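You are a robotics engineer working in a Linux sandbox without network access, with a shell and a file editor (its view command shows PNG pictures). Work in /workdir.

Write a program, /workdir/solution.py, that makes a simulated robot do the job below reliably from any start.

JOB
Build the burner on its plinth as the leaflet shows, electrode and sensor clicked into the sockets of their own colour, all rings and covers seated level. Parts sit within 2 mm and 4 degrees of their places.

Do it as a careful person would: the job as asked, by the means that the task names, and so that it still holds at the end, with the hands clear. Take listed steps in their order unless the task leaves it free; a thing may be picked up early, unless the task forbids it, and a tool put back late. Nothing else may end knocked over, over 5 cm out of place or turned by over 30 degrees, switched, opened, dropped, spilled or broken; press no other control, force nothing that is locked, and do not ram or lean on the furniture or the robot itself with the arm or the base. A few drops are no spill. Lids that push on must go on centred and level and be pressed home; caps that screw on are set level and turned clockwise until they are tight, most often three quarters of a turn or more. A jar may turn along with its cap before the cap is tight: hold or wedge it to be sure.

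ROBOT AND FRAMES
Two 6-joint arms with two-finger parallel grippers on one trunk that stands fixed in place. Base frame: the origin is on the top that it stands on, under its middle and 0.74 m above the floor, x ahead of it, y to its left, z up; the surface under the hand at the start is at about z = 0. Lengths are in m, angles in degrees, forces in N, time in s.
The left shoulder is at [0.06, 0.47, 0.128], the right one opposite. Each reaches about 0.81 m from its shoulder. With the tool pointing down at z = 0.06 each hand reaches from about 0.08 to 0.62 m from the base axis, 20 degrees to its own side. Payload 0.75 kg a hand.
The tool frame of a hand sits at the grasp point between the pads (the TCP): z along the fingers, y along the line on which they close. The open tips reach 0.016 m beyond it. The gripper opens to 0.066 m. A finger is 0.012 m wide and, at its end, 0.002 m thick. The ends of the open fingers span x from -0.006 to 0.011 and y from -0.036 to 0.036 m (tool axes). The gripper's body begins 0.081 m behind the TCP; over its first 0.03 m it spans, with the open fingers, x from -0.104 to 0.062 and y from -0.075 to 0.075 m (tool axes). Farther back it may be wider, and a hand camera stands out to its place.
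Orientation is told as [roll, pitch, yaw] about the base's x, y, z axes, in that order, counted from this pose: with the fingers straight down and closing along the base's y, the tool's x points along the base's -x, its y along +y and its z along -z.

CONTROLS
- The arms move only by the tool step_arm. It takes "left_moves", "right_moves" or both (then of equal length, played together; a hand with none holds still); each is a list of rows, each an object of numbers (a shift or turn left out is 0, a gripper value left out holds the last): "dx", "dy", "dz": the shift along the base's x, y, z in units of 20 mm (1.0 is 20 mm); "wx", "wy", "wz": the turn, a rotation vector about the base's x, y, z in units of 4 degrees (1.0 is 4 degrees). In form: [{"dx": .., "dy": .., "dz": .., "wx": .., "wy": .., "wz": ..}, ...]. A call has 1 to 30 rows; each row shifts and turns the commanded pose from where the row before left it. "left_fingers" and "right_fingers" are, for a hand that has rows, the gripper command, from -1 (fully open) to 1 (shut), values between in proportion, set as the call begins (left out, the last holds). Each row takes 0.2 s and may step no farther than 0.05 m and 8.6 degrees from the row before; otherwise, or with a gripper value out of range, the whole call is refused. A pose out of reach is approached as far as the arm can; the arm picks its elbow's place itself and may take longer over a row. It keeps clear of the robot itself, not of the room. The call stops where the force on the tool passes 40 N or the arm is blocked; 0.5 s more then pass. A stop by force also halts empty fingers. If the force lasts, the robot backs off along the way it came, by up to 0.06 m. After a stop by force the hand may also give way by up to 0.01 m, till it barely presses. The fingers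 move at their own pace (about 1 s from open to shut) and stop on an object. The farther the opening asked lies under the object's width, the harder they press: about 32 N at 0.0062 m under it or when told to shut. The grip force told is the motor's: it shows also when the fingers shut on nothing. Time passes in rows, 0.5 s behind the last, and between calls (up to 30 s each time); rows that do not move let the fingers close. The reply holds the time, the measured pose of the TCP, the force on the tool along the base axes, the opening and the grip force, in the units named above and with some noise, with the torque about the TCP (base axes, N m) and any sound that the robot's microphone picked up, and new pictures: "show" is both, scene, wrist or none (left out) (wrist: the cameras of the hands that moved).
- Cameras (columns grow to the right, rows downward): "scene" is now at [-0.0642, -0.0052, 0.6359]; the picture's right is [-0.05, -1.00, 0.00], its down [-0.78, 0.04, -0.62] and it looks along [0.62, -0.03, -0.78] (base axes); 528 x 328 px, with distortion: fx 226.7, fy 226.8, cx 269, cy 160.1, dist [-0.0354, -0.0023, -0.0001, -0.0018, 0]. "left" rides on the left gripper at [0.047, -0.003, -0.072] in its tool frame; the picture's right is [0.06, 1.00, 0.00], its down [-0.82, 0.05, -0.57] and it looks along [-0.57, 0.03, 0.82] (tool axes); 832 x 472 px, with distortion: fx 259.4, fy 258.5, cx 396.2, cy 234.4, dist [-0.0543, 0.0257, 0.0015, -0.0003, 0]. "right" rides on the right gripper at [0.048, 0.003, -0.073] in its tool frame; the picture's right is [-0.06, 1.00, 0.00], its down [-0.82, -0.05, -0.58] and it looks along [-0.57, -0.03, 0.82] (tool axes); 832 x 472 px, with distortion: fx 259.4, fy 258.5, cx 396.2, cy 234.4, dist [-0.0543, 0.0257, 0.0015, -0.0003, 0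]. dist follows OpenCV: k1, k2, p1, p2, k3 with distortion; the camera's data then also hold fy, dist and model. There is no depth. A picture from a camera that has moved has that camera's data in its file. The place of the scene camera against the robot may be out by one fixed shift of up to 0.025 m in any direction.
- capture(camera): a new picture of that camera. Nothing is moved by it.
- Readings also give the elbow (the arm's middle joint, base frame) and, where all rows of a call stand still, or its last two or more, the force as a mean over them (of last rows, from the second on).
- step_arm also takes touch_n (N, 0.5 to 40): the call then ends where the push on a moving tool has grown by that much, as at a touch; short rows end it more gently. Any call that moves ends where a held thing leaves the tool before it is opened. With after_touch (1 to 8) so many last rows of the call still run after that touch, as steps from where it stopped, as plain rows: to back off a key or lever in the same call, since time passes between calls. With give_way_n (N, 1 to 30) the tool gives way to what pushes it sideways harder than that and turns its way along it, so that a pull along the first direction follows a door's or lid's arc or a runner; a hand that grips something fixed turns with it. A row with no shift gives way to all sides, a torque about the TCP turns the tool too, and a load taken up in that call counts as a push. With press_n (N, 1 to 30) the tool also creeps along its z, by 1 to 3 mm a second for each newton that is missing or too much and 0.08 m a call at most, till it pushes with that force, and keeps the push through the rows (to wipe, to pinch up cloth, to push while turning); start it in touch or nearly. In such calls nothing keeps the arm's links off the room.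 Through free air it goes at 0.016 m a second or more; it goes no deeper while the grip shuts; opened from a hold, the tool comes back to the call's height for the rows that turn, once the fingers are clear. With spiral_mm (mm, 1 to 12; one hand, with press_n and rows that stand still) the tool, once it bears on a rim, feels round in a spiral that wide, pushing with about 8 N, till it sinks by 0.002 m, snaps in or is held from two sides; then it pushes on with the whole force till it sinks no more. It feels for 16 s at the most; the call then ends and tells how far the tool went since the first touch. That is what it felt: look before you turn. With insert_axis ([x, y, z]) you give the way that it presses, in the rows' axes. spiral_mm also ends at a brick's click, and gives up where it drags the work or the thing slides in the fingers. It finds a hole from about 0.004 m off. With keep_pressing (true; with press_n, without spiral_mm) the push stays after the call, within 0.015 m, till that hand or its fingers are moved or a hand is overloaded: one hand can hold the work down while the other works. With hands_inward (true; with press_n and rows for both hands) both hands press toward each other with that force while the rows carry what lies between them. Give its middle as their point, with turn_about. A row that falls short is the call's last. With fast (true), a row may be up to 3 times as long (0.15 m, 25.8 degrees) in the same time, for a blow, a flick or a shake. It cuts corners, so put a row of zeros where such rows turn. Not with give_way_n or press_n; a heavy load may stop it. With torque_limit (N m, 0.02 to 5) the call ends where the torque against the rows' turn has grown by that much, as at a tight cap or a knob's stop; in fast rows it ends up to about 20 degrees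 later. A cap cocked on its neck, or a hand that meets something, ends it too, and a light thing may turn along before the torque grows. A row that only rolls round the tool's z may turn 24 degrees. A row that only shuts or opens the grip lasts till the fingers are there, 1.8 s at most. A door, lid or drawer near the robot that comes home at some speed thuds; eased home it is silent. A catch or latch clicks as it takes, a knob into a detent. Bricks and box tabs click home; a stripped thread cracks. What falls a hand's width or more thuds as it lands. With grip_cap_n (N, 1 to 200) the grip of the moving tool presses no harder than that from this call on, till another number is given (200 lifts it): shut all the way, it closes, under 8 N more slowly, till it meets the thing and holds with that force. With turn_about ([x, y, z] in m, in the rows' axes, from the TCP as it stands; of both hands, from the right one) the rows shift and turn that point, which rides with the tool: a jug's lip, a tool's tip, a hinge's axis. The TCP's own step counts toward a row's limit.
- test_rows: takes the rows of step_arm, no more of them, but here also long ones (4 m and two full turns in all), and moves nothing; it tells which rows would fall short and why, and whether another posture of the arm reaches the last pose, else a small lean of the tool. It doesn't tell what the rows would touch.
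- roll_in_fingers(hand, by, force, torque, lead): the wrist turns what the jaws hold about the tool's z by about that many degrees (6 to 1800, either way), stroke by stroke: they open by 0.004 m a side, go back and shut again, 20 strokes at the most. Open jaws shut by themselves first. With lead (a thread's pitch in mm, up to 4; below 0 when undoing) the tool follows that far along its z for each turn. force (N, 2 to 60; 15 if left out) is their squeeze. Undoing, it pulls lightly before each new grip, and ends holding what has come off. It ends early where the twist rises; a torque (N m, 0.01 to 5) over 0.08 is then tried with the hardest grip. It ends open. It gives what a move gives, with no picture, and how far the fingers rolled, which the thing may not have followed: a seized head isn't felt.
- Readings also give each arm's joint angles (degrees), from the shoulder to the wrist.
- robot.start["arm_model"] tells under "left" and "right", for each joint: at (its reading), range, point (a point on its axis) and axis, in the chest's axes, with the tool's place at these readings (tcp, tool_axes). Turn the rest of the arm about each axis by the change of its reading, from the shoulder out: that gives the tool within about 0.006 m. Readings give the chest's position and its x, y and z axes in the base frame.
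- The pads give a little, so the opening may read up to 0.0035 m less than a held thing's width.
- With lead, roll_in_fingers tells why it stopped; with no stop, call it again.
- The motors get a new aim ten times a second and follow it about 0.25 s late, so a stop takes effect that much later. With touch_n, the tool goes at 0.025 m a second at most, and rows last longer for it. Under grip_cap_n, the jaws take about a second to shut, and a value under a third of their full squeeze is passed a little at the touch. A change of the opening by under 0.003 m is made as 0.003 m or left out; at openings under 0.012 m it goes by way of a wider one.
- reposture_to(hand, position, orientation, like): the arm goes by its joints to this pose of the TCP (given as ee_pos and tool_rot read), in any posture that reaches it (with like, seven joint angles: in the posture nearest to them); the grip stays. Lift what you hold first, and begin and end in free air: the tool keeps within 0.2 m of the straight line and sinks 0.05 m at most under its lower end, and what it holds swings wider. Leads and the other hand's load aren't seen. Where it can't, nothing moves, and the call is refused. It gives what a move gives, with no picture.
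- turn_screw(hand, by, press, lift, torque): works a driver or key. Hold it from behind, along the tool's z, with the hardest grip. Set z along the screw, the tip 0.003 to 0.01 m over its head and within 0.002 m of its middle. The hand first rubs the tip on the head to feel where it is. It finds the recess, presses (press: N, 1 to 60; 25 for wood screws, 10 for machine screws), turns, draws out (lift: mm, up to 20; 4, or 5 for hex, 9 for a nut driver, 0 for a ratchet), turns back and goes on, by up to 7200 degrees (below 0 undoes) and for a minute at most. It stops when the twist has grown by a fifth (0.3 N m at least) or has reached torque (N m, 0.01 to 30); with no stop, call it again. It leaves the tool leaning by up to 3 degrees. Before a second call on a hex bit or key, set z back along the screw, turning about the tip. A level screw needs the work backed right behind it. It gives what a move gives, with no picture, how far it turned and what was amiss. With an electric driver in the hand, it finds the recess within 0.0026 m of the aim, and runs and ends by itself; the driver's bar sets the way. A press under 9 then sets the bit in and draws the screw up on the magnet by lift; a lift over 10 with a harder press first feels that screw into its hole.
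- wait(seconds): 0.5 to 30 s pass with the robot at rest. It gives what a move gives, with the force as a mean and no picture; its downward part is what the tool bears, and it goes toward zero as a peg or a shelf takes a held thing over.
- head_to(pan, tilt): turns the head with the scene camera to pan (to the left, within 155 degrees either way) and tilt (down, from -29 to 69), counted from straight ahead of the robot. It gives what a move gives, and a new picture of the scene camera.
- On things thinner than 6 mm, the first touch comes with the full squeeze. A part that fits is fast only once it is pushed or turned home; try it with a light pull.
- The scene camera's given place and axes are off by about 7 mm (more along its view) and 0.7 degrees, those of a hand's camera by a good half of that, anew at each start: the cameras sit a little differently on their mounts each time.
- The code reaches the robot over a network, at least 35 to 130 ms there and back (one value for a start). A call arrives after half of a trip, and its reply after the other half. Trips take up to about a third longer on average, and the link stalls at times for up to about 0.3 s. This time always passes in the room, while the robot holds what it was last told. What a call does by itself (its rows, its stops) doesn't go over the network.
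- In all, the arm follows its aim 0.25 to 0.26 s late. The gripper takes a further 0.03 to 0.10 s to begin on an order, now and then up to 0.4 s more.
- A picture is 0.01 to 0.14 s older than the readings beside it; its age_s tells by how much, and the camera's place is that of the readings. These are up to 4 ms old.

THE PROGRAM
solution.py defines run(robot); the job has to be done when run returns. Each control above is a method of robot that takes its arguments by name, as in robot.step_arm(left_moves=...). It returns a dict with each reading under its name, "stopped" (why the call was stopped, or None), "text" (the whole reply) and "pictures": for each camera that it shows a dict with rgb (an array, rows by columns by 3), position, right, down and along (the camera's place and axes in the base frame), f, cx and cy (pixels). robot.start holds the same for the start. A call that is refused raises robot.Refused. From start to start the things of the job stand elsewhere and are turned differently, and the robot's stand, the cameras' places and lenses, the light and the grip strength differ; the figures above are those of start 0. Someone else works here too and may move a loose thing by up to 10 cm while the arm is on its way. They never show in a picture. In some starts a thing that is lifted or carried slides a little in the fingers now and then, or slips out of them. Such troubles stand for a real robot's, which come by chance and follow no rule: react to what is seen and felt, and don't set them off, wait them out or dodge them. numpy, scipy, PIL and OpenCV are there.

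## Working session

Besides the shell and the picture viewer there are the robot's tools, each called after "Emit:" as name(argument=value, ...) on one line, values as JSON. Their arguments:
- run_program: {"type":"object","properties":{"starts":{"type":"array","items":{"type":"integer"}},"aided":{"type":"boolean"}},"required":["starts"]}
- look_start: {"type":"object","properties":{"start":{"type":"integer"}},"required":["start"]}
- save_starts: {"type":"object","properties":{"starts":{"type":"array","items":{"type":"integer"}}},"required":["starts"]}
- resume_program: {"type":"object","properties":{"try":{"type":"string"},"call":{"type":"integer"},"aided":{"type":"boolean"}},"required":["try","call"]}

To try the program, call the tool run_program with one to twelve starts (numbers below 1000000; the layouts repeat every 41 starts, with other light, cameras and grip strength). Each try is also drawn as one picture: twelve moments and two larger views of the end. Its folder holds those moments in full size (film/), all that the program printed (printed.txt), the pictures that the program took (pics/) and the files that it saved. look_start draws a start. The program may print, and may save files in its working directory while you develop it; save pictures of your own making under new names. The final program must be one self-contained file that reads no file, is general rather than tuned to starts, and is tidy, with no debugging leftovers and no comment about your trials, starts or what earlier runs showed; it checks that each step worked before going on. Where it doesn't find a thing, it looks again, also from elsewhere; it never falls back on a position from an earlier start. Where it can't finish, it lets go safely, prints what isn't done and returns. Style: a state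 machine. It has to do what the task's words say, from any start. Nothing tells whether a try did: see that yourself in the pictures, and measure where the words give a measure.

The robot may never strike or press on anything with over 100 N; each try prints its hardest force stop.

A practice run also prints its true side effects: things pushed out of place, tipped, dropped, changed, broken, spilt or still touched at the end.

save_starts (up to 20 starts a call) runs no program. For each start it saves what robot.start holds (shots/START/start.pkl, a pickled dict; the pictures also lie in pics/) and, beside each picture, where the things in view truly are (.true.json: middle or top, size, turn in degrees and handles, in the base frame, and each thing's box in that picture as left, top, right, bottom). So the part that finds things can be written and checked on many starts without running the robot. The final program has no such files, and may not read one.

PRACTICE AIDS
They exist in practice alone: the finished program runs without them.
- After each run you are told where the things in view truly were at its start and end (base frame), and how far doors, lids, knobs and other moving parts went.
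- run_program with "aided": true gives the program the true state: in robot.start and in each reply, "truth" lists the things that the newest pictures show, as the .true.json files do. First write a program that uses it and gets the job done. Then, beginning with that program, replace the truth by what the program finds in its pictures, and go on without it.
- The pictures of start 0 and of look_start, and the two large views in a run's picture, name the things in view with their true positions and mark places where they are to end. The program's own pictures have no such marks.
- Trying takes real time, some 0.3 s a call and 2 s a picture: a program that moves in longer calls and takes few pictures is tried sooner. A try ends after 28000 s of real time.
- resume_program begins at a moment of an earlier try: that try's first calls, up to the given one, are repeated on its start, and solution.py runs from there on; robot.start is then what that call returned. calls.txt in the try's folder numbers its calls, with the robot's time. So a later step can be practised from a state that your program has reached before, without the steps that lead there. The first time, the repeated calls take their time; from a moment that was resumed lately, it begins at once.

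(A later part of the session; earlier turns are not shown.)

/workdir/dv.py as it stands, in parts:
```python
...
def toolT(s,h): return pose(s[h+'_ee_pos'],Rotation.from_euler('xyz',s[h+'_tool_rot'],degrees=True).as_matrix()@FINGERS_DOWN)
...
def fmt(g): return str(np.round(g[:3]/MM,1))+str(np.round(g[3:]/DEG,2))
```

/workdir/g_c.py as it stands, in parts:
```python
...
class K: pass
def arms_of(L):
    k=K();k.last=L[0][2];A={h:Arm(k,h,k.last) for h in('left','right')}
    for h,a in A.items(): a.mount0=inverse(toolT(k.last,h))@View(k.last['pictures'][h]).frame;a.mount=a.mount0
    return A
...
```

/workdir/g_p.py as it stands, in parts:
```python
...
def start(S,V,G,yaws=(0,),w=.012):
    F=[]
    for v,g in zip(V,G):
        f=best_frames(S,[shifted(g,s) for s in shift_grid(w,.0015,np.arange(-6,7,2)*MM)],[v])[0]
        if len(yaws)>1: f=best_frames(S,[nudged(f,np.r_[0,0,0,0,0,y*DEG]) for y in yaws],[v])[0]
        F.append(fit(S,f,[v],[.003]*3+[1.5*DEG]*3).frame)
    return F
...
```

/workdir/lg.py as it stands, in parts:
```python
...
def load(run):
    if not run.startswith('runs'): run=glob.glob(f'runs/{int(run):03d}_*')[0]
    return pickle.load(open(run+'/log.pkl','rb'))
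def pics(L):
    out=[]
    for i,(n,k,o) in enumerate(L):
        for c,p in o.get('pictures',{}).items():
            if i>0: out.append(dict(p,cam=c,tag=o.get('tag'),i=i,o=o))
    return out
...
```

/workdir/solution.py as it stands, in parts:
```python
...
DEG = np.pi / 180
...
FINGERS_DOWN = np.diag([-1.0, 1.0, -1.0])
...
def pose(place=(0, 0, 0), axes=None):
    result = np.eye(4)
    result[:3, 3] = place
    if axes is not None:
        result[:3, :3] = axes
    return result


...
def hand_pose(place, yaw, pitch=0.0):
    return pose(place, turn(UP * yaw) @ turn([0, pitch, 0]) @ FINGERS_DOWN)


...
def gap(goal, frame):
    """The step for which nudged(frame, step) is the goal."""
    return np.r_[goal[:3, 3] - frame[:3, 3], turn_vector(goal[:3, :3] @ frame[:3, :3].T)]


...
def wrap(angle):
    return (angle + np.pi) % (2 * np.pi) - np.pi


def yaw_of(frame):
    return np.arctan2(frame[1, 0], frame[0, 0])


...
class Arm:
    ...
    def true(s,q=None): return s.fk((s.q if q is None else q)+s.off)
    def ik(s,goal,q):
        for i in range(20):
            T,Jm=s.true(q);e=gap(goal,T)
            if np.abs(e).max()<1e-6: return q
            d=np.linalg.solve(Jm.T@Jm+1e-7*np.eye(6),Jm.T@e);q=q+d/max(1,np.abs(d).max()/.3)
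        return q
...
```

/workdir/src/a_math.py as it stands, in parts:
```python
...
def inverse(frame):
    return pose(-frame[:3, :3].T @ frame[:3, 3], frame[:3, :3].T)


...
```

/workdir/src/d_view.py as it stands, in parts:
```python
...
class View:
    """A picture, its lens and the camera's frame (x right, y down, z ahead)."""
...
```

```bash
cd /workdir && cat g_c.py && cat dv.py && cat lg.py && cat g_p.py
```

```text
from dv import *
from scipy.optimize import least_squares
exec(open('armx.py').read())
class K: pass
def arms_of(L):
    k=K();k.last=L[0][2];A={h:Arm(k,h,k.last) for h in('left','right')}
    for h,a in A.items(): a.mount0=inverse(toolT(k.last,h))@View(k.last['pictures'][h]).frame;a.mount=a.mount0
    return A
def mk(A,p):
    v=View(p);a=A[p['cam']];a.link.last=p['o']['state'];a.read();v.q=a.q.copy();v.arm=a;v.op=a.link.last[a.side+'_opening'];v.tag=p['tag'];aim(v);return v
def aim(v):
    a=v.arm;v.frame=a.mount;v.open[:]=0;v.open[4:-4,4:-4]=1;v._slants=None
    for c,x in zip(finger_corners(v.op),(2000,-1000)):
        p=v.pixels(c*MM);poly=np.array([(x,p[0,1]-25),(p[0,0]+np.sign(x)*60,p[0,1]-5),*p,p[4]+3*(p[4]-p[3]),(x,2000)]).astype(np.int32)
        cv2.fillPoly(v.open,[poly],0);cv2.polylines(v.open,[poly],True,0,9)
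    v.frame=a.true(v.q)[0]@a.mount
def root(C,floor):
    C=np.linalg.inv(np.linalg.inv(C+np.eye(6)*1e-3)+np.diag(np.array(floor)**2));w,U=np.linalg.eigh(C);return (U*np.sqrt(w.clip(0))).T
def fingers(a,V):
    for v in V: v.frame=a.mount0;v.open[4:-4,4:-4]=1;v._slants=None
    S=finger_shape(V[0].op);f=best_frames(S,[pose(g) for g in shift_grid(.014,.0014,np.arange(-18,19,2)*MM)],V)[0]
    s=fit(S,f,V,[.01]*3+[.3*DEG]*3);s.certainty/=len(V);a.mount=inverse(s.frame)@a.mount0
    for v in V: aim(v)
    return s
def calib(A,V,O,FS,usef=1):
    S=[]
    for v in V:
        if not hasattr(v,'seen'):
            f=best_frames(PLINTH,[shifted(O,g) for g in shift_grid(.03,.002,np.arange(-24,25,4)*MM)],[v])[0]
            f=best_frames(PLINTH,[nudged(f,np.r_[g,0,0,y*DEG]) for g in shift_grid(.002,.002,(-.003,0,.003)) for y in range(-8,9,2)],[v])[0]
            s=fit(PLINTH,f,[v],[.01]*3+[4*DEG]*3,(8,6,5,4,3,2,2,1.5,1.5));v.seen=1
        else: s=fit(PLINTH,O,[v],[.01]*3+[4*DEG]*3,(3,2,2,1.5,1.5))
        S.append((v,v.frame,s,root(s.certainty,[.1*MM]*3+[.03*DEG]*3)))
    AA=list(A.values())
    def app(x):
        for i,a in enumerate(AA): a.off=x[12*i:][:6]*DEG;a.mount=nudged(a.mount0,x[12*i+6:][:6]*np.r_[[MM]*3,[DEG]*3])
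        return level_pose(x[24]*MM,x[25]*MM,0,x[26]*DEG)
    def res(x):
        P=app(x);r=[W@gap(F0@inverse(v.arm.true(v.q)[0]@v.arm.mount)@P,s.frame) for v,F0,s,W in S]
        r+=[usef*root(FS[a.side].certainty,[.3*MM]*3+[.05*DEG]*3)@gap(a.mount0@inverse(a.mount),FS[a.side].frame) for a in AA]
        return np.concatenate(r+[x[:24]/np.tile([1.5,1,1.5,2.5,2.5,2.5,5,5,5,.3,.3,.3],2)])
    s=least_squares(res,np.r_[np.zeros(24),O[0,3]/MM,O[1,3]/MM,yaw_of(O)/DEG],loss='soft_l1');O=app(s.x);print(s.x[:12],s.x[12:24],s.x[24:],s.cost,sep='\n')
    for v,F0,sg,W in S: aim(v);print('  ',v.arm.side,round(sg.match,2),sg.count,fmt(gap(v.frame@inverse(F0)@sg.frame,O)))
    for a in AA: print('  fingers',a.side,fmt(gap(inverse(a.mount0@inverse(a.mount))@FS[a.side].frame,np.eye(4))))
    return O
if __name__=='__main__':
    L7=load('7');L11=load('11');A=arms_of(L11);P7=pics(L7);P11=pics(L11)
    VR=[mk(A,P7[i]) for i in(1,2,3,4,5,6,7,10)];VL=[mk(A,P11[i]) for i in range(6)]
    t=time.time();FS={'right':fingers(A['right'],VR),'left':fingers(A['left'],VL)};print(time.time()-t,[(fmt(gap(s.frame,np.eye(4))),s.match) for s in FS.values()])
    O=level_pose(.3,-.02,0,-90*DEG);O=calib(A,VR+VL,O,FS);print(time.time()-t);O=calib(A,VR+VL,O,FS,0);O=calib(A,VR+VL,O,FS)
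    pickle.dump(({h:(a.off,a.mount) for h,a in A.items()},O),open('cal35.pkl','wb'))
    tile([draw(v,[(PLINTH,O)],O[:3,3]+[0,0,.04],330,240,1.7) for v in VL],3)
# development helpers on top of the solution's sources
import glob,pickle,json,sys,time
for f in ('a_math','b_shape','c_parts','d_view'):
    if glob.glob(f'/workdir/src/{f}.py'): exec(open(f'/workdir/src/{f}.py').read())
from lg import load,pics,tile,crop
np.set_printoptions(precision=2,suppress=True,linewidth=170)
def toolT(s,h): return pose(s[h+'_ee_pos'],Rotation.from_euler('xyz',s[h+'_tool_rot'],degrees=True).as_matrix()@FINGERS_DOWN)
def draw(view,items,centre,w,h,sc,gam=.7,rot=True):
    u,v=view.pixels(np.array(centre,float)) if len(centre)==3 else centre
    im=np.ascontiguousarray((255*(crop(view.image,u,v,w,h,sc,False).clip(0,255)/255)**gam).astype(np.uint8))
    for shape,frame in items:
        for a in view.pixels(carry(frame,view.outline(shape,frame)[0])):
            cv2.circle(im,(int((a[0]-u+w/2)*sc*16),int((a[1]-v+h/2)*sc*16)),13,(0,255,255),-1,cv2.LINE_AA,4)
    return im[::-1,::-1] if rot else im
def fmt(g): return str(np.round(g[:3]/MM,1))+str(np.round(g[3:]/DEG,2))
import pickle,numpy as np,cv2,glob
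def load(run):
    if not run.startswith('runs'): run=glob.glob(f'runs/{int(run):03d}_*')[0]
    return pickle.load(open(run+'/log.pkl','rb'))
def pics(L):
    out=[]
    for i,(n,k,o) in enumerate(L):
        for c,p in o.get('pictures',{}).items():
            if i>0: out.append(dict(p,cam=c,tag=o.get('tag'),i=i,o=o))
    return out
def tile(ims,cols,out='v/a.png',labels=None):
    ims=[np.ascontiguousarray(i if i.ndim==3 else np.dstack([i]*3)).astype(np.uint8) for i in ims]
    if labels is not None:
        for i,l in zip(ims,labels): cv2.putText(i,str(l),(3,14),0,0.5,(255,255,0),1)
    H=max(i.shape[0] for i in ims);W=max(i.shape[1] for i in ims)
    ims=[np.pad(i,((0,H-i.shape[0]),(0,W-i.shape[1]),(0,0))) for i in ims]
    while len(ims)%cols: ims.append(ims[0]*0)
    cv2.imwrite(out,np.vstack([np.hstack(ims[i:i+cols]) for i in range(0,len(ims),cols)])[:,:,::-1])
def crop(im,u,v,w,h,sc,rot=True):
    M=np.array([[sc,0,w*sc/2-u*sc],[0,sc,h*sc/2-v*sc]],float)
    o=cv2.warpAffine(im,M,(int(w*sc),int(h*sc)),flags=cv2.INTER_CUBIC)
    return o[::-1,::-1] if rot else o
from g_c import *
L7=load('7');L11=load('11');A=arms_of(L11);P7=pics(L7);P11=pics(L11);cal,O=pickle.load(open('cal35.pkl','rb'))
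for h in A: A[h].off,A[h].mount=cal[h]
def ba(build,par,free,V,F,reaches=(3,2,2,1.5,1.5,1.2,1.2,1.2),sp=[.01]*3+[3*DEG]*3,pw=.5):
    par=dict(par);p0=dict(par);n=len(free)
    for reach in reaches:
        S=build(par);Ds=[build(dict(par,**{k:par[k]+1e-3})) for k in free];R=[];b=[];w=[]
        for j,(v,f) in enumerate(zip(V,F)):
            eye=carry(inverse(f),v.frame[:3,3]);allp=lambda s:np.vstack([s.points,s.flanks(eye)]);Pa=allp(S);vis=v.outline(S,f)[0]
            from scipy.spatial import cKDTree
            idx=cKDTree(Pa).query(vis)[1];rows,o,ww=edge_equations(S,f,v,reach);M=np.zeros((len(o),n+6*len(V)))
            for i,D in enumerate(Ds):
                Q=allp(D);dP=(Q[cKDTree(Q).query(vis)[1]]-vis)/1e-3;dP[np.linalg.norm(dP,axis=1)>.01]=0;M[:,i]=((dP@f[:3,:3].T)*rows[:,:3]).sum(1)
            M[:,n+6*j:n+6*j+6]=rows;R.append(M);b.append(o);w.append(ww)
        R=np.vstack(R);b=np.concatenate(b);w=np.concatenate(w);d=np.zeros(R.shape[1]);Pr=np.r_[[pw]*n,np.tile(np.array(sp)**-2.,len(V))]
        for wd in(1,.5,.3,.25):
            t=w/(1+((b-R@d)/(wd*reach))**2);H=(R*t[:,None]).T@R+np.diag(Pr);d=np.linalg.solve(H,R.T@(t*b)+Pr*np.r_[[p0[k]-par[k] for k in free],np.zeros(6*len(V))])
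        for i,k in enumerate(free): par[k]+=d[i]
        F=[nudged(f,d[n+6*j:][:6]) for j,f in enumerate(F)]
    sd=np.sqrt(np.diag(np.linalg.inv(H)))
    print(' '.join(f'{k}={par[k]:.2f}({sd[i]:.2f})' for i,k in enumerate(free)));print('match',[round(float(fit(build(par),f,[v],[1e-6]*6,(1.5,)).match),2) for v,f in zip(V,F)])
    return par,F
def lathe(spec,xy=lambda p:(0,0)):
    return lambda p:(xy(p),[tuple(p[a] if a in p else float(a) for a in c.split(',')) for c in spec.split()])
def start(S,V,G,yaws=(0,),w=.012):
    F=[]
    for v,g in zip(V,G):
        f=best_frames(S,[shifted(g,s) for s in shift_grid(w,.0015,np.arange(-6,7,2)*MM)],[v])[0]
        if len(yaws)>1: f=best_frames(S,[nudged(f,np.r_[0,0,0,0,0,y*DEG]) for y in yaws],[v])[0]
        F.append(fit(S,f,[v],[.003]*3+[1.5*DEG]*3).frame)
    return F
def held(i,shut,O):
    """guess of the part's frame when picture i was taken: it rode with the hand since picture shut"""
    a=A[P11[shut]['cam']];T=[]
    for p in(P11[shut],P11[i]): a.link.last=p['o']['state'];a.read();T.append(a.true()[0])
    return T[1]@inverse(T[0])@O
def show(S,V,F,wmm,hz=.01,cols=3,size=(555,370)):
    ims=[]
    for v,f in zip(V,F):
        c=carry(f,[0,0,hz]);d=(c-v.frame[:3,3])@v.frame[:3,2];sc=size[0]/(wmm*MM*259/d);ims.append(draw(v,[(S,f)],c,size[0]/sc,size[1]/sc,sc))
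    tile(ims,cols)
def go(build,par,fixed,V,G,wmm,hz=.01,yaws=(0,),w=.012,sh=None):
    F=start(build(par),V,G,yaws,w);par,F=ba(build,par,[k for k in par if k not in fixed],V,F)
    F=start(build(par),V,F,w=.0015);par,F=ba(build,par,[k for k in par if k not in fixed],V,F)
    for v,f,g in zip(V,F,G): print('  ',v.tag,fmt(gap(f,g)),end=';')
    sh=sh or range(len(V));show(build(par),[V[i] for i in sh],[F[i] for i in sh],wmm,hz);return par,F
one=lambda spec:(lambda p:Shape([lathe(spec)(p)]))
what=sys.argv[1]
if what=='plinth':
    V=[mk(A,P7[i]) for i in(1,2,3,4,5,6,7,10)]+[mk(A,P11[i]) for i in range(6)]
    def build(p): return Shape([lathe('R,zp R,45 Ri,45 Ri2,zc Ri2,zf')(p),lathe('r,zf r,zh ri,zh ri2,zc2 ri2,zf')(p)]+[lathe('s,zf s,zs si,zs 0,41',f)(p) for f in(lambda p:(-p['e'],0),lambda p:(0,p['e']))],
      [((h*a,h*b,z),(h*-b,h*a,z)) for h,z in((p['a'],p['za']),(p['b'],p['zb'])) for a,b in((1,1),(-1,1),(-1,-1),(1,-1))])
    par=dict(R=59,zp=28,Ri=51.9,Ri2=50.5,zc=43.3,zf=31.8,r=18.15,zh=44.75,ri=12.4,ri2=11.2,zc2=43.5,s=7.5,zs=42.4,si=3,e=32.8,a=100,za=27.2,b=96.5,zb=28)
    par,F=ba(build,par,list(par),V,[O]*len(V),sp=[.0001]*3+[.03*DEG]*3)
    par,F=ba(build,par,[k for k in par if k!='R'],V,F)
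    print(*[fmt(gap(f,O)) for f in F],sep='\n')
    show(build(par),[V[i] for i in(2,6,7,9,11,12)],[F[i] for i in(2,6,7,9,11,12)],150,.04)
if what=='crown':
    g=level_pose(.313,-.357,.012);I=(14,15,16,17,18,19,20,21);V=[mk(A,P11[i]) for i in I];G=[held(i,16,g) if 16<i<21 else g for i in I]
    go(one('ri,zb ri2,0 ro2,0 R,zb R,za ro,19 rt,19 ri,za ri,zb'),dict(ri=14,zb=.8,ri2=14.8,ro2=21.2,R=22,za=18,ro=21,rt=15),['R'],V,G,70)
if what=='cover':
    g=level_pose(.284,-.188,.012);I=(22,23,24,25,26,27,28,29);V=[mk(A,P11[i]) for i in I];G=[held(i,24,g) if 24<i<29 else g for i in I]
    go(one('0,0 s2,0 s,zc s,z1 R,z1 R,z2 ro,z3 0,15'),dict(s2=12,s=13.3,zc=1.3,z1=6,R=24.5,z2=12.5,ro=22.5,z3=14.8),['R'],V,G,75)
if what=='tube':
    g=level_pose(.161,.04,0);I=(39,40,41,42,43,44,45);V=[mk(A,P11[i]) for i in I]+[mk(A,P7[i]) for i in(7,31,32)];G=[held(i,41,g) if 41<i<46 else g for i in I]+[g]*3
    go(one('ri,0 s2,0 s,zc s,z1 R,z1 R,z2 ro,34 ri,34 ri,0'),dict(ri=9.5,s2=10.3,s=11,zc=1,z1=11,R=13.5,z2=32.5,ro=12),['R'],V,G,70,.017,sh=(0,1,2,3,4,5,6,7,9))
if what=='brass':
    g=level_pose(.3,.325,.012);I=(47,48,49,50,51,52);V=[mk(A,P11[i]) for i in I]+[mk(A,P7[i]) for i in(27,28,29,30)];G=[held(i,49,g) if 49<i<54 else g for i in I]+[g]*4
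    go(one('ri,zb ri2,0 R,0 R,za ro,14 rt,14 ri,zi ri,zb'),dict(ri=47.5,zb=1,ri2=48.5,R=60,za=13,ro=59,rt=48.5,zi=13),['R'],V,G,150,sh=(0,1,3,4,5,6,7,8,9))
if what=='black':
    g=level_pose(.42,-.24,.012);I=(30,31,32,33,34,35,36,38);V=[mk(A,P11[i]) for i in I]+[mk(A,P7[i]) for i in(17,)];G=[held(i,33,g) if 33<i<38 else g for i in I]+[g]
    go(one('ri,0 s2,0 s,zc s,z1 R,z1 R,z2 ro,z3 ri,13 ri,0'),dict(ri=41,s2=45.5,s=47,zc=1.5,z1=6,R=62.5,z2=10,ro=60,z3=12.8),['R'],V,G,160)
if what=='head':
    V=[mk(A,P7[i]) for i in(23,24,25,26)]+[mk(A,P11[i]) for i in(55,56,58)];G=[level_pose(.41,.2,.012,-50*DEG)]*7
    def build(p):
        Ls=[]
        for a in np.array([135,255,315,375])*DEG:
            u=np.array([np.cos(a),np.sin(a),0]);t=np.cross(UP,u)
            Ls+=[(u*22+t*p['w']*s+UP*p['zs'],u*41+t*p['w']*s+UP*p['zs']) for s in(1,-1)]
        return Shape([lathe('li,0 50,0 50,z1 R,z1 R,z2 lo,z3 lo,z4 lt,22 li,22 li,0')(p),lathe('hi,zl ho,zl ho,zh ht,zh hi,zi hi,zl')(p)]+[lathe('ei,zm eo,zm eo,ze et,ze ei,zn ei,zm',f)(p) for f in(lambda p:(-p['e'],0),lambda p:(0,p['e']))],Ls)
    par=dict(li=43,z1=6,R=60,z2=15,lo=47,z3=16,z4=21,lt=46,hi=14.2,zl=7,ho=20.6,zh=16.2,ht=15.2,zi=14.8,ei=6,et=7,zm=8,eo=11.7,ze=14.7,zn=13.7,e=32.7,w=2.7,zs=14.5)
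    go(build,par,['R'],V,G,150,.015,yaws=range(-15,16,1),sh=(0,1,2,3,4,5))
if what=='pin':
    g=level_pose(.435,-.385,.013);I=(7,9,10,11,6);V=[mk(A,P11[i]) for i in I]+[mk(A,P7[i]) for i in(14,15,16)];G=[held(i,8,g) if 8<i<13 else g for i in I]+[g]*3
    go(one('0,0 s,0 s,z1 R,z1 R,z2 rt,z3 t,z3 t,45 0,45'),dict(s=2.4,z1=10,R=4.8,z2=35,rt=3,z3=38,t=1.2),[],V,G,80,.022,w=.005)
```

View /workdir/start0/pics/000_scene.png

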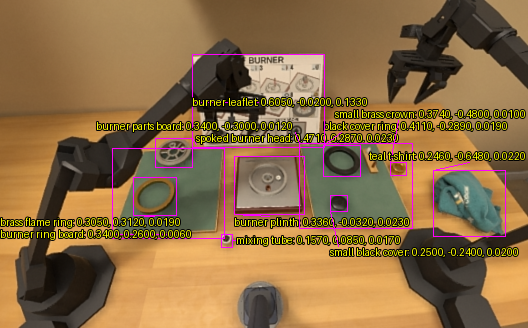

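```bash
cd /workdir && ls start0/pics shots/0 shots/0/pics runs/011_start35 runs/011_start35/film | head -80; cat shots/0/pics/*scene*.true.json | head -120; cat ex6.py | head -80
```

```text
runs/011_start35:
calls.txt
film
film.png
log.pkl
notes.txt
pics
printed.txt
solution.py

runs/011_start35/film:
00_0s.png
01_22s.png
02_45s.png
03_63s.png
04_87s.png
05_111s.png
06_139s.png
07_175s.png
08_217s.png
09_257s.png
10_317s.png
11_373s.png

shots/0:
pics
start.pkl

shots/0/pics:
000_left.json
000_left.png
000_left.true.json
000_right.json
000_right.png
000_right.true.json
000_scene.json
000_scene.png
000_scene.true.json

start0/pics:
000_left.json
000_left.png
000_right.json
000_right.png
000_scene.json
000_scene.png
{"time_s": 0.0, "things": [{"name": "burner plinth", "centre": [0.336, -0.032, 0.023], "size": [0.2, 0.2, 0.045], "yaw": 89.0, "tilt": 0, "foot_top_z": [0.0, 0.045], "box": [234, 156, 304, 214]}, {"name": "mixing tube", "centre": [0.157, 0.085, 0.017], "size": [0.027, 0.027, 0.034], "yaw": 160.0, "tilt": 0, "foot_top_z": [0.0, 0.034], "box": [221, 234, 232, 247]}, {"name": "spoked burner head", "centre": [0.471, 0.287, 0.023], "size": [0.12, 0.12, 0.022], "yaw": -162.0, "tilt": 0, "foot_top_z": [0.012, 0.034], "box": [155, 138, 192, 167]}, {"name": "brass flame ring", "centre": [0.305, 0.312, 0.019], "size": [0.12, 0.12, 0.014], "yaw": 165.0, "tilt": 0, "foot_top_z": [0.012, 0.026], "box": [133, 177, 176, 215]}, {"name": "black cover ring", "centre": [0.411, -0.289, 0.019], "size": [0.125, 0.125, 0.013], "yaw": -169.0, "tilt": 0, "foot_top_z": [0.012, 0.025], "box": [323, 145, 360, 176]}, {"name": "small brass crown", "centre": [0.374, -0.48, 0.01], "size": [0.044, 0.044, 0.019], "yaw": -22.0, "tilt": 0, "foot_top_z": [0.0, 0.019], "box": [390, 162, 406, 175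]}, {"name": "small black cover", "centre": [0.25, -0.24, 0.02], "size": [0.049, 0.049, 0.015], "yaw": -90.0, "tilt": 0, "foot_top_z": [0.012, 0.027], "box": [330, 195, 347, 211]}, {"name": "spark electrode", "centre": [0.435, -0.385, 0.036], "size": [0.01, 0.01, 0.045], "yaw": -90.0, "tilt": 0, "foot_top_z": [0.013, 0.058]}, {"name": "flame sensor", "centre": [0.375, -0.385, 0.036], "size": [0.01, 0.01, 0.045], "yaw": -90.0, "tilt": 0, "foot_top_z": [0.013, 0.058]}, {"name": "burner leaflet", "centre": [0.605, -0.02, 0.133], "size": [0.42, 0.193, 0.265], "yaw": -90.0, "tilt": 0, "foot_top_z": [0.0, 0.265], "box": [192, 54, 324, 147]}, {"name": "burner ring board", "centre": [0.34, 0.26, 0.006], "size": [0.286, 0.306, 0.012], "yaw": -90.0, "tilt": 0, "foot_top_z": [0.0, 0.012], "box": [112, 148, 224, 238]}, {"name": "burner parts board", "centre": [0.34, -0.3, 0.012], "size": [0.286, 0.306, 0.023], "yaw": -90.0, "tilt": 0, "foot_top_z": [0.0, 0.023], "box": [299, 143, 412, 228]}, {"name": "teal t-shirt", "centre": [0.246, -0.648, 0.022], "corners": [[0.129, -0.704, 0.005], [0.263, -0.759, 0.015], [0.341, -0.645, 0.016], [0.214, -0.542, 0.01]], "top_z": 0.065, "own_corners": [[0.269, -0.698, 0.003], [0.24, -0.644, 0.002], [0.307, -0.615, 0.001], [0.131, -0.692, 0.001]], "lies_open": 0.22, "neck": [0.21, -0.603, 0.002], "box": [433, 170, 505, 236]}]}def run(robot):
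    d=Link(robot);L=Arm(d,'left',robot.start);R=Arm(d,'right',robot.start)
    H=lambda p,y,pt=0:hand_pose(p,y*DEG,pt*DEG)
    try:
        R.move(H([.28,-.36,.25],0));L.move(H([.3,-.02,.11],0));L.settle(H([.3,-.02,.11],0),tries=2)
        c=L.centre.copy()
        for j,a in((1,.8),(2,1.),(4,1.),(0,.6),(3,1.)):
            for n in(1,5):
                for sg in(1,-1,-1,1):
                    e=np.eye(6)[j]*a*DEG*sg
                    L.send([c+e*(i+1)/n for i in range(n)],free=False);c=c+e
                    L.send([c,c,c],free=False)
    finally:
        d.save()
```

```bash
cd /workdir && cat > an8.py <<'E'
from g_c import *
import pickle
s=pickle.load(open('shots/0/start.pkl','rb'))
for h in('left','right'):
    m=s['arm_model'][h];print(h,{k:np.round(np.array(v),3).tolist() if k not in('note',) and not isinstance(v,str) else v for k,v in m.items()})
k=K();k.last=s;A={h:Arm(k,h,s) for h in('left','right')}
def ok(a,G):
    sh=a.pt[0];hd=np.arctan2(G[1,3]-sh[1],G[0,3]-sh[0])
    for sg in(1,-1):
        q=np.array([sg*hd,20*DEG,75*DEG,0,85*DEG,wrap(sg*hd-yaw_of(G@pose(axes=FINGERS_DOWN)))]);q=a.ik(G,q)
        if np.abs(gap(G,a.true(q)[0])).max()<1e-4 and (q>a.rng[:,0]).all() and (q<a.rng[:,1]).all(): return q
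for z in(.02,.06,.09,.12,.16,.2,.25,.3):
  out=[]
  for pt in(0,-10,-20,-30):
    a=A['left'];r=.3
    while ok(a,hand_pose((.06+r*np.cos(1),.47-r*np.sin(1),z),-1,pt*DEG)) is not None: r+=.005
    out.append(round(r,3))
  print(z,out)
for i in range(41):
    T={}
    for f in glob.glob(f'shots/{i}/pics/*.true.json'):
        for t in json.load(open(f))['things']: T[t['name']]=t
    d=lambda n,y:np.hypot(T[n]['centre'][0]-.06,T[n]['centre'][1]-y) if n in T else np.nan
    print(i,T['burner plinth']['centre'][:2],T['burner plinth']['yaw'],'L %.3f R %.3f'%(d('burner plinth',.47),d('burner plinth',-.47)),'head L %.2f R %.2f'%(d('spoked burner head',.47),d('spoked burner head',-.47)),'tube',T.get('mixing tube',{}).get('centre'),'brass L %.2f'%d('brass flame ring',.47),'crown R %.2f'%d('small brass crown',-.47),'cover R %.2f'%d('small black cover',-.47))
E
python3 an8.py; cat runs/011_start35/solution.py | tail -45
```

```text
                use=np.array([m>>i&1 for i in range(6)],bool);d=np.zeros(6);d[use]=np.linalg.solve(A[:,use].T@A[:,use]+np.eye(use.sum())*.3/DEG**2,A[:,use].T@e)
                c=((e-A@d)**2).sum()+noise[use].sum()*.5
                if c<best[0]: best=(c,d)
            d=best[1];sg=np.sign(d);q=s.q
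            s.send([q+d+sg*(s.PLAY+np.where(stuck*sg>0,np.abs(stuck),0))])
            still=(sg!=0)&((s.q-q)*sg<.3*np.abs(d));stuck=np.where(still,np.where(stuck*sg>0,stuck,0)+sg*s.PLAY*.15,0)
        e=gap(goal,s.true()[0]);s.link.say('settle',hist,np.round(e[:3]/MM,1),np.round(e[3:]/DEG,1))
    def grip(s,width,**k):
        o=s.link.call('step_arm',**{s.side+'_moves':[{}],s.side+'_fingers':float(np.clip(1-2*width/.066,-1,1))},**k);s.read()
        s.link.say('grip',width,o[s.side+'_opening'],o[s.side+'_gripper_force'],o['stopped'])
    def pic(s,tag):
        o=s.link.call('capture',tag=tag,camera=s.side);o['state']={k:v for k,v in s.link.last.items() if k not in('pictures','state')};return o['pictures'][s.side]
def run(robot):
    d=Link(robot);L=Arm(d,'left',robot.start);R=Arm(d,'right',robot.start)
    R.off=np.array([1.51,0.27,-0.27,-3.47,-0.79,-0.81])*DEG
    C=lambda n:np.array(d.T[n]['centre'])
    H=lambda p,y,pt=0:hand_pose(p,y*DEG,pt*DEG)
    park={L:H([.28,.36,.25],0),R:H([.28,-.36,.25],0)}
    def show(A,B,name,p,yaw,pre,syaw,cen):
        sg=1 if A is L else -1
        A.move(H([p[0],p[1],.12],yaw));A.grip(pre);A.settle(H([p[0],p[1],.10],yaw),(2,3,1));A.pic('over '+name)
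        A.move(H(p,yaw),step=.015);A.settle(H(p,yaw));A.pic('at '+name);A.grip(0);A.pic('shut '+name);T=A.true()[0]
        A.move(H([p[0],p[1],.15],yaw),step=.02);A.pic('held '+name)
        S=H([.33,.0+sg*.03,.22],syaw);A.move(S);A.settle(S,(2,3,1))
        c=carry(S,cen);vy=sg*70;u=np.array([np.cos(vy*DEG),np.sin(vy*DEG),0]);far=.075 if abs(cen[1])>.02 else .045
        for dz in(.03,-.02):
            B.move(H(c-u*(far+.06)+UP*dz,vy,-75));B.move(H(c-u*far+UP*dz,vy,-75));B.pic('side '+name)
        A.pic('held2 '+name)
        B.move(H(c-u*(far+.15)+UP*.03,vy,-75))
        A.move(H([p[0],p[1],.13],yaw));A.move(shifted(T,UP*.02),step=.02);A.settle(shifted(T,UP*.01));A.move(T,step=.005);A.settle(T);A.grip(pre);A.move(H([p[0],p[1],.15],yaw),step=.02);A.grip(.066);A.pic('after '+name)
    try:
        R.move(park[R])
        for x,z,yaw,pt in((.3,.15,0,0),(.3,.1,-60,0),(.3,.1,-140,0),(.3,.1,30,0),(.28,.1,-50,-25),(.31,.1,-50,8)):
            L.move(H([x,-.02,z],yaw,pt));L.settle(H([x,-.02,z],yaw,pt));L.pic('plinth')
        L.move(park[L])
        c=C('spark electrode');show(R,L,'pin',[c[0],c[1],.047],0,.03,20,[0,0,.015])
        c=C('small brass crown');show(R,L,'crown',[c[0],c[1],.036],30,.066,20,[0,0,.015])
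        c=C('small black cover');show(R,L,'cover',[c[0],c[1],.031],0,.066,20,[0,0,.01])
        c=C('black cover ring');R.move(H([c[0],c[1],.08],0));R.pic('x');c=C('black cover ring');show(R,L,'black',[c[0],c[1]-.052,.031],0,.045,20,[0,.052,.01])
        L.move(park[L]);R.move(park[R])
        c=C('mixing tube');show(L,R,'tube',[c[0],c[1],.036],0,.06,-20,[0,0,.018])
        c=C('brass flame ring');show(L,R,'brass',[c[0],c[1]+.054,.033],0,.045,-20,[0,-.054,.012])
        c=C('spoked burner head');show(L,R,'head',[c[0],c[1]+.051,.035],0,.04,-20,[0,-.051,.012])
    finally:
        d.save()Traceback (most recent call last):
    return bound(*args, **kwds)
numpy._core._exceptions._UFuncOutputCastingError: Cannot cast ufunc 'multiply' output from dtype('float64') to dtype('bool') with casting rule 'same_kind'

During handling of the above exception, another exception occurred:

Traceback (most recent call last):
  File "/workdir/an8.py", line 5, in <module>
    m=s['arm_model'][h];print(h,{k:np.round(np.array(v),3).tolist() if k not in('note',) and not isinstance(v,str) else v for k,v in m.items()})
                                   ~~~~~~~~^^^^^^^^^^^^^^^
numpy._core._exceptions._UFuncOutputCastingError: Cannot cast ufunc 'multiply' output from dtype('float64') to dtype('bool') with casting rule 'same_kind'
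```

```bash
cd /workdir && sed -i 's/^    m=s\[.arm_model.\]\[h\];print.*/    print(s["arm_model"][h])/' an8.py && python3 an8.py
```

```text
{'at': [55.52, 38.99, 0.0, 31.82, 0.04, 110.14, 55.39], 'range': [[-175.0, 175.0], [-104.0, 70.0], [0.0, 0.0], [2.0, 178.0], [-175.0, 175.0], [-105.0, 126.0], [-175.0, 175.0]], 'point': [[0.06, 0.47, -0.048], [0.06, 0.47, 0.0], [0.06, 0.47, 0.0], [0.1931, 0.2763, 0.1958], [0.3, 0.1206, 0.2615], [0.3535, 0.0427, 0.2944], [0.3524, 0.0441, 0.1896]], 'axis': [[0.0, 0.0, -1.0], [0.8243, 0.5662, 0.0], [0.0, 0.0, 0.0], [0.8243, 0.5662, 0.0], [-0.5347, 0.7785, -0.3287], [0.8244, 0.566, -0.0007], [0.0099, -0.0132, 0.9999]], 'slides': [False, False, False, False, False, False, False], 'tcp': [0.3516, 0.0454, 0.0946], 'tool_axes': [[-1.0, 0.0016, 0.0091], [0.0018, 0.9999, 0.0132], [-0.0091, 0.0132, -0.9999]]}
{'at': [16.95, -1.95, 0.0, 79.61, -0.2, 102.86, 16.83], 'range': [[-175.0, 175.0], [-104.0, 70.0], [0.0, 0.0], [2.0, 178.0], [-175.0, 175.0], [-105.0, 126.0], [-175.0, 175.0]], 'point': [[0.06, -0.47, -0.048], [0.06, -0.47, 0.0], [0.06, -0.47, 0.0], [0.1072, -0.4556, 0.3019], [0.2941, -0.3987, 0.3446], [0.3875, -0.3702, 0.366], [0.3867, -0.3708, 0.2613]], 'axis': [[0.0, 0.0, 1.0], [-0.2915, 0.9566, 0.0], [0.0, 0.0, 0.0], [-0.2915, 0.9566, 0.0], [0.9345, 0.2848, 0.2137], [-0.2908, 0.9568, -0.0034], [-0.0077, -0.0059, -1.0]], 'slides': [False, False, False, False, False, False, False], 'tcp': [0.3861, -0.3714, 0.1663], 'tool_axes': [[-1.0, -0.0004, 0.0069], [-0.0005, 1.0, -0.0059], [-0.0069, -0.0059, -1.0]]}
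0.02 [0.6, 0.635, 0.67, 0.705]
0.06 [0.595, 0.63, 0.665, 0.7]
0.09 [0.585, 0.62, 0.66, 0.695]
0.12 [0.575, 0.615, 0.65, 0.685]
0.16 [0.56, 0.6, 0.635, 0.67]
0.2 [0.545, 0.58, 0.62, 0.655]
0.25 [0.515, 0.55, 0.59, 0.63]
0.3 [0.48, 0.52, 0.56, 0.6]
0 [0.336, -0.032] 89.0 L 0.573 R 0.518 head L 0.45 R 0.86 tube [0.157, 0.085, 0.017] brass L 0.29 crown R 0.31 cover R 0.30
1 [0.304, -0.017] -87.0 L 0.545 R 0.515 head L 0.43 R 0.75 tube [0.15, 0.156, 0.017] brass L 0.27 crown R 0.16 cover R 0.36
2 [0.372, -0.025] -89.0 L 0.585 R 0.543 head L 0.40 R 0.74 tube [0.193, 0.125, 0.029] brass L 0.25 crown R 0.32 cover R 0.30
3 [0.3, -0.02] -90.0 L 0.546 R 0.510 head L 0.44 R 0.86 tube [0.155, -0.019, 0.017] brass L 0.24 crown R 0.15 cover R 0.31
4 [0.259, -0.072] -78.0 L 0.577 R 0.445 head L 0.45 R 0.69 tube [0.158, 0.109, 0.017] brass L 0.31 crown R 0.26 cover R 0.26
5 [0.3, -0.02] -90.0 L 0.546 R 0.510 head L 0.45 R 0.87 tube [0.173, 0.07, 0.017] brass L 0.25 crown R 0.26 cover R 0.28
6 [0.303, -0.061] -91.0 L 0.584 R 0.476 head L 0.47 R 0.71 tube [0.212, 0.082, 0.029] brass L 0.29 crown R 0.34 cover R 0.21
7 [0.3, -0.02] -90.0 L 0.546 R 0.510 head L 0.35 R 0.75 tube [0.15, 0.17, 0.017] brass L 0.22 crown R 0.37 cover R 0.27
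8 [0.346, -0.026] 171.0 L 0.573 R 0.528 head L 0.44 R 0.76 tube [0.151, -0.056, 0.017] brass L 0.31 crown R 0.24 cover R 0.28
9 [0.305, -0.024] -87.0 L 0.551 R 0.509 head L 0.43 R 0.76 tube [0.234, 0.166, 0.029] brass L 0.27 crown R 0.19 cover R 0.22
10 [0.34, -0.022] 171.0 L 0.566 R 0.528 head L 0.44 R 0.76 tube [0.249, 0.148, 0.029] brass L 0.28 crown R 0.24 cover R 0.28
11 [0.218, -0.011] 174.0 L 0.506 R 0.485 head L 0.36 R 0.71 tube [0.15, 0.166, 0.017] brass L 0.27 crown R 0.27 cover R 0.23
12 [0.305, -0.013] -89.0 L 0.542 R 0.519 head L 0.44 R 0.86 tube [0.171, 0.027, 0.017] brass L 0.26 crown R 0.27 cover R 0.31
13 [0.222, -0.079] -94.0 L 0.572 R 0.423 head L 0.45 R 0.70 tube [0.215, 0.091, 0.029] brass L 0.24 crown R 0.26 cover R 0.22
14 [0.3, -0.12] -90.0 L 0.637 R 0.424 head L 0.47 R 0.64 tube [0.147, -0.18, 0.017] brass L 0.27 crown R 0.15 cover R 0.19
15 [0.317, -0.015] 9.0 L 0.549 R 0.523 head L 0.43 R 0.86 tube [0.154, 0.097, 0.017] brass L 0.26 crown R 0.20 cover R 0.30
16 [0.3, -0.02] -90.0 L 0.546 R 0.510 head L 0.37 R 0.76 tube [0.19, 0.149, 0.029] brass L 0.22 crown R 0.38 cover R 0.35
17 [0.239, -0.027] -173.0 L 0.528 R 0.478 head L 0.38 R 0.71 tube [0.155, 0.135, 0.017] brass L 0.26 crown R 0.16 cover R 0.24
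18 [0.3, -0.02] -90.0 L 0.546 R 0.510 head L 0.43 R 0.78 tube [0.216, 0.149, 0.029] brass L 0.24 crown R 0.41 cover R 0.28
19 [0.3, -0.02] -90.0 L 0.546 R 0.510 head L 0.44 R 0.76 tube [0.171, 0.083, 0.017] brass L 0.23 crown R 0.16 cover R 0.27
20 [0.373, -0.021] 7.0 L 0.582 R 0.547 head L 0.44 R 0.76 tube [0.225, 0.082, 0.013] brass L 0.24 crown R 0.19 cover R 0.25
21 [0.305, -0.008] -96.0 L 0.537 R 0.523 head L 0.40 R 0.75 tube [0.159, 0.136, 0.017] brass L 0.27 crown R 0.27 cover R 0.36
22 [0.265, -0.021] -100.0 L 0.532 R 0.494 head L 0.41 R 0.77 tube [0.161, 0.157, 0.017] brass L 0.30 crown R 0.23 cover R 0.23
23 [0.3, -0.119] -92.0 L 0.636 R 0.425 head L 0.46 R 0.67 tube [0.156, -0.064, 0.017] brass L 0.32 crown R 0.26 cover R 0.30
24 [0.3, -0.07] -90.0 L 0.591 R 0.466 head L 0.47 R 0.71 tube [0.201, 0.091, 0.029] brass L 0.25 crown R 0.25 cover R 0.22
25 [0.32, -0.021] 84.0 L 0.556 R 0.519 head L 0.40 R 0.73 tube [0.169, 0.033, 0.017] brass L 0.29 crown R 0.24 cover R 0.22
26 [0.305, -0.005] -87.0 L 0.534 R 0.526 head L 0.42 R 0.87 tube [0.157, 0.1, 0.017] brass L 0.23 crown R 0.24 cover R 0.28
27 [0.353, -0.025] -98.0 L 0.575 R 0.533 head L 0.45 R 0.73 tube [0.171, -0.025, 0.017] brass L 0.25 crown R 0.25 cover R 0.22
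28 [0.3, -0.07] -90.0 L 0.591 R 0.466 head L 0.46 R 0.68 tube [0.164, -0.043, 0.017] brass L 0.28 crown R 0.17 cover R 0.21
29 [0.219, -0.023] 86.0 L 0.518 R 0.474 head L 0.40 R 0.87 tube [0.212, 0.155, 0.029] brass L 0.21 crown R 0.16 cover R 0.25
30 [0.3, -0.02] -90.0 L 0.546 R 0.510 head L 0.33 R 0.67 tube [0.148, -0.03, 0.017] brass L 0.23 crown R 0.20 cover R 0.22
31 [0.302, -0.012] -93.0 L 0.539 R 0.518 head L 0.44 R 0.76 tube [0.16, 0.112, 0.017] brass L 0.32 crown R 0.27 cover R 0.28
32 [0.305, -0.015] -92.0 L 0.543 R 0.517 head L 0.43 R 0.87 tube [0.216, 0.162, 0.029] brass L 0.25 crown R 0.27 cover R 0.22
33 [0.327, -0.021] 167.0 L 0.559 R 0.522 head L 0.44 R 0.76 tube [0.153, 0.128, 0.017] brass L 0.30 crown R 0.17 cover R 0.27
34 [0.3, -0.02] -90.0 L 0.546 R 0.510 head L 0.44 R 0.76 tube [0.152, 0.089, 0.017] brass L 0.30 crown R 0.40 cover R 0.22
35 [0.3, -0.02] -90.0 L 0.546 R 0.510 head L 0.44 R 0.76 tube [0.161, 0.04, 0.017] brass L 0.28 crown R 0.28 cover R 0.36
36 [0.3, -0.02] -90.0 L 0.546 R 0.510 head L 0.40 R 0.72 tube [0.172, 0.128, 0.017] brass L 0.25 crown R 0.17 cover R 0.28
37 [0.352, -0.021] 81.0 L 0.571 R 0.536 head L 0.44 R 0.76 tube [0.228, 0.134, 0.029] brass L 0.28 crown R 0.27 cover R 0.26
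38 [0.3, -0.02] -90.0 L 0.546 R 0.510 head L 0.44 R 0.79 tube [0.161, 0.135, 0.017] brass L 0.28 crown R 0.28 cover R 0.30
39 [0.306, -0.021] -91.0 L 0.549 R 0.512 head L 0.42 R 0.77 tube [0.157, 0.05, 0.017] brass L 0.25 crown R 0.24 cover R 0.27
40 [0.301, -0.007] -93.0 L 0.534 R 0.522 head L 0.41 R 0.75 tube [0.242, 0.141, 0.029] brass L 0.27 crown R 0.20 cover R 0.29
```

```bash
cd /workdir && df -h . | tail -1; du -sh runs/011_start35/pics runs/011_start35/log.pkl; ls runs/011_start35/pics | head -8; ls runs/011_start35/pics | wc -l; head -12 runs/011_start35/calls.txt | cut -c1-200; cat > an9.py <<'E'
from g_c import *
L=load('11');A=arms_of(L);P=pics(L)
fs=sorted(glob.glob('runs/011_start35/pics/*.png'));print(fs[:6],len(fs),len(P))
print((cv2.imread(fs[3])[:,:,::-1]==P[0]['rgb']).all(),P[0]['i'],{k:v for k,v in P[0].items() if k not in('rgb','o')})
for p in P[::4]:
    a=A[p['cam']];print(fmt(gap(View(p).frame@inverse(a.mount0),toolT(p['o']['state'],p['cam']))),p['o'].get('clock'),p['o']['state']['clock'])
print(L[5][2]['text']);print(L[5][2].keys());print(P[0]['o'].keys(),P[0]['o']['text'])
for i in range(0,41,4):
    T={t['name']:t for t in json.load(open(f'shots/{i}/pics/000_scene.true.json'))['things']};print([ (T[n]['centre'],T[n]['yaw']) for n in('burner leaflet','burner ring board','burner parts board')],[n for n in T if not any(w in n for w in('burner','brass','black','tube','electrode','sensor'))])
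E
python3 an9.py
```

```text
/dev/vda        252G  1.9G   80G   3% /
36M	runs/011_start35/pics
75M	runs/011_start35/log.pkl
000_left.json
000_left.png
000_right.json
000_right.png
000_scene.json
000_scene.png
011_left.json
011_left.png
132
1 1.2 s step_arm
2 2.6 s step_arm
3 3.3 s step_arm
4 4.1 s step_arm
5 4.9 s step_arm
6 5.7 s step_arm
7 6.5 s step_arm
8 7.3 s step_arm
9 8.1 s step_arm
10 8.2 s capture
11 10.4 s step_arm
12 11.2 s step_arm
['runs/011_start35/pics/000_left.png', 'runs/011_start35/pics/000_right.png', 'runs/011_start35/pics/000_scene.png', 'runs/011_start35/pics/011_left.png', 'runs/011_start35/pics/018_left.png', 'runs/011_start35/pics/022_left.png'] 66 63
True 10 {'position': array([ 0.25, -0.02,  0.22]), 'right': array([-0.06,  1.  , -0.  ]), 'down': array([0.82, 0.05, 0.57]), 'along': array([ 0.57,  0.03, -0.82]), 'f': 259.4, 'cx': 396.2, 'cy': 234.4, 'fy': 258.5, 'dist': array([-0.05,  0.03,  0.  , -0.  ,  0.  ]), 'model': 'radial', 'age_s': 0.041, 'cam': 'left', 'tag': 'plinth', 'i': 10}
[-0.1  0.1 -0. ][ 0.   -0.08 -0.  ] None 8.1
[ 0.6 -0.  -0. ][-0.03 -0.03 -0.02] None 33.3
[0.3 0.1 0.1][0.02 0.01 0.03] None 58.0
[ 0.  -0.1 -0.1][-0.01  0.01  0.08] None 73.7
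[-0.  -0.2  0. ][ 0.05 -0.04  0.02] None 112.7
[ 0.1 -0.2 -0. ][ 0.06 -0.04  0.08] None 123.6
[-0.  -0.1 -0. ][-0.03  0.01  0.01] None 152.8
[-0.  -0.1  0.2][-0.03 -0.06  0.01] None 162.4
[0.1 0.3 0.1][0.04 0.02 0.04] None 188.7
[ 0.4 -1.7  0.4][-0.04  0.06 -0.1 ] None 199.0
[-0.6  0.  -0. ][-0.05 -0.05 -0.03] None 245.9
[ 0.3  0.  -0.8][ 0.02 -0.06 -0.02] None 260.2
[-0.4  0.2 -0. ][-0.01 -0.06 -0.01] None 288.3
[ 0.3 -0.5 -0.5][-0.04 -0.05 -0.1 ] None 301.1
[-0.4  0.2 -0.1][-0.04 -0.06 -0.05] None 336.5
[ 0.4 -0.1 -0.7][-0.   -0.06 -0.04] None 349.5
clock: 4.9
left_ee_pos: [0.3005, -0.0195, 0.1526]
left_tool_rot: [-0.1, -0.1, 0.1]
left_contact_force: [4.2, -9.9, 3.9]
left_ft_torque: [0.02, -0.08, 0.06]
left_opening: 0.0659
left_gripper_force: 0.1
left_joint angles: [63.9, 43.2, 0.0, 38.0, 0.0, 98.8, 63.9]
left_elbow: [0.1699, 0.2468, 0.3059]
right_ee_pos: [0.2734, -0.357, 0.2525]
right_tool_rot: [3.1, 1.9, -1.8]
right_contact_force: [7.5, 5.0, 2.8]
right_ft_torque: [-0.01, -0.21, -0.07]
right_opening: 0.0659
right_gripper_force: 0.0
right_joint angles: [24.9, -22.0, 0.0, 107.5, 3.7, 94.8, 27.0]
right_elbow: [0.008, -0.494, 0.429]
left joints allow a turn about the tool's z of: [230.0, -110.0]
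chest position: [0.0001, -0.0, 0.128]
chest axes: [[1.0, 0.0, 0.0], [0.0, 1.0, 0.0], [0.0, 0.0, 1.0]]
head pan, tilt: [-5.7, 52.7]
dict_keys(['stopped', 'text', 'clock', 'left_ee_pos', 'left_tool_rot', 'left_contact_force', 'left_ft_torque', 'left_opening', 'left_gripper_force', 'left_joint angles', 'left_elbow', 'right_ee_pos', 'right_tool_rot', 'right_contact_force', 'right_ft_torque', 'right_opening', 'right_gripper_force', 'right_joint angles', 'right_elbow', "left joints allow a turn about the tool's z of", 'chest position', 'chest axes', 'head pan, tilt', 'truth', 'pictures', 'tag', 'wall'])
dict_keys(['stopped', 'text', 'taken', 'truth', 'pictures', 'tag', 'wall', 'state']) taken
[([0.605, -0.02, 0.133], -90.0), ([0.34, 0.26, 0.006], -90.0), ([0.34, -0.3, 0.012], -90.0)] ['teal t-shirt']Traceback (most recent call last):
  File "/workdir/an9.py", line 9, in <module>
    T={t['name']:t for t in json.load(open(f'shots/{i}/pics/000_scene.true.json'))['things']};print([ (T[n]['centre'],T[n]['yaw']) for n in('burner leaflet','burner ring board','burner parts board')],[n for n in T if not any(w in n for w in('burner','brass','black','tube','electrode','sensor'))])
                                                                                                       ~^^^
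KeyError: 'burner leaflet'
```

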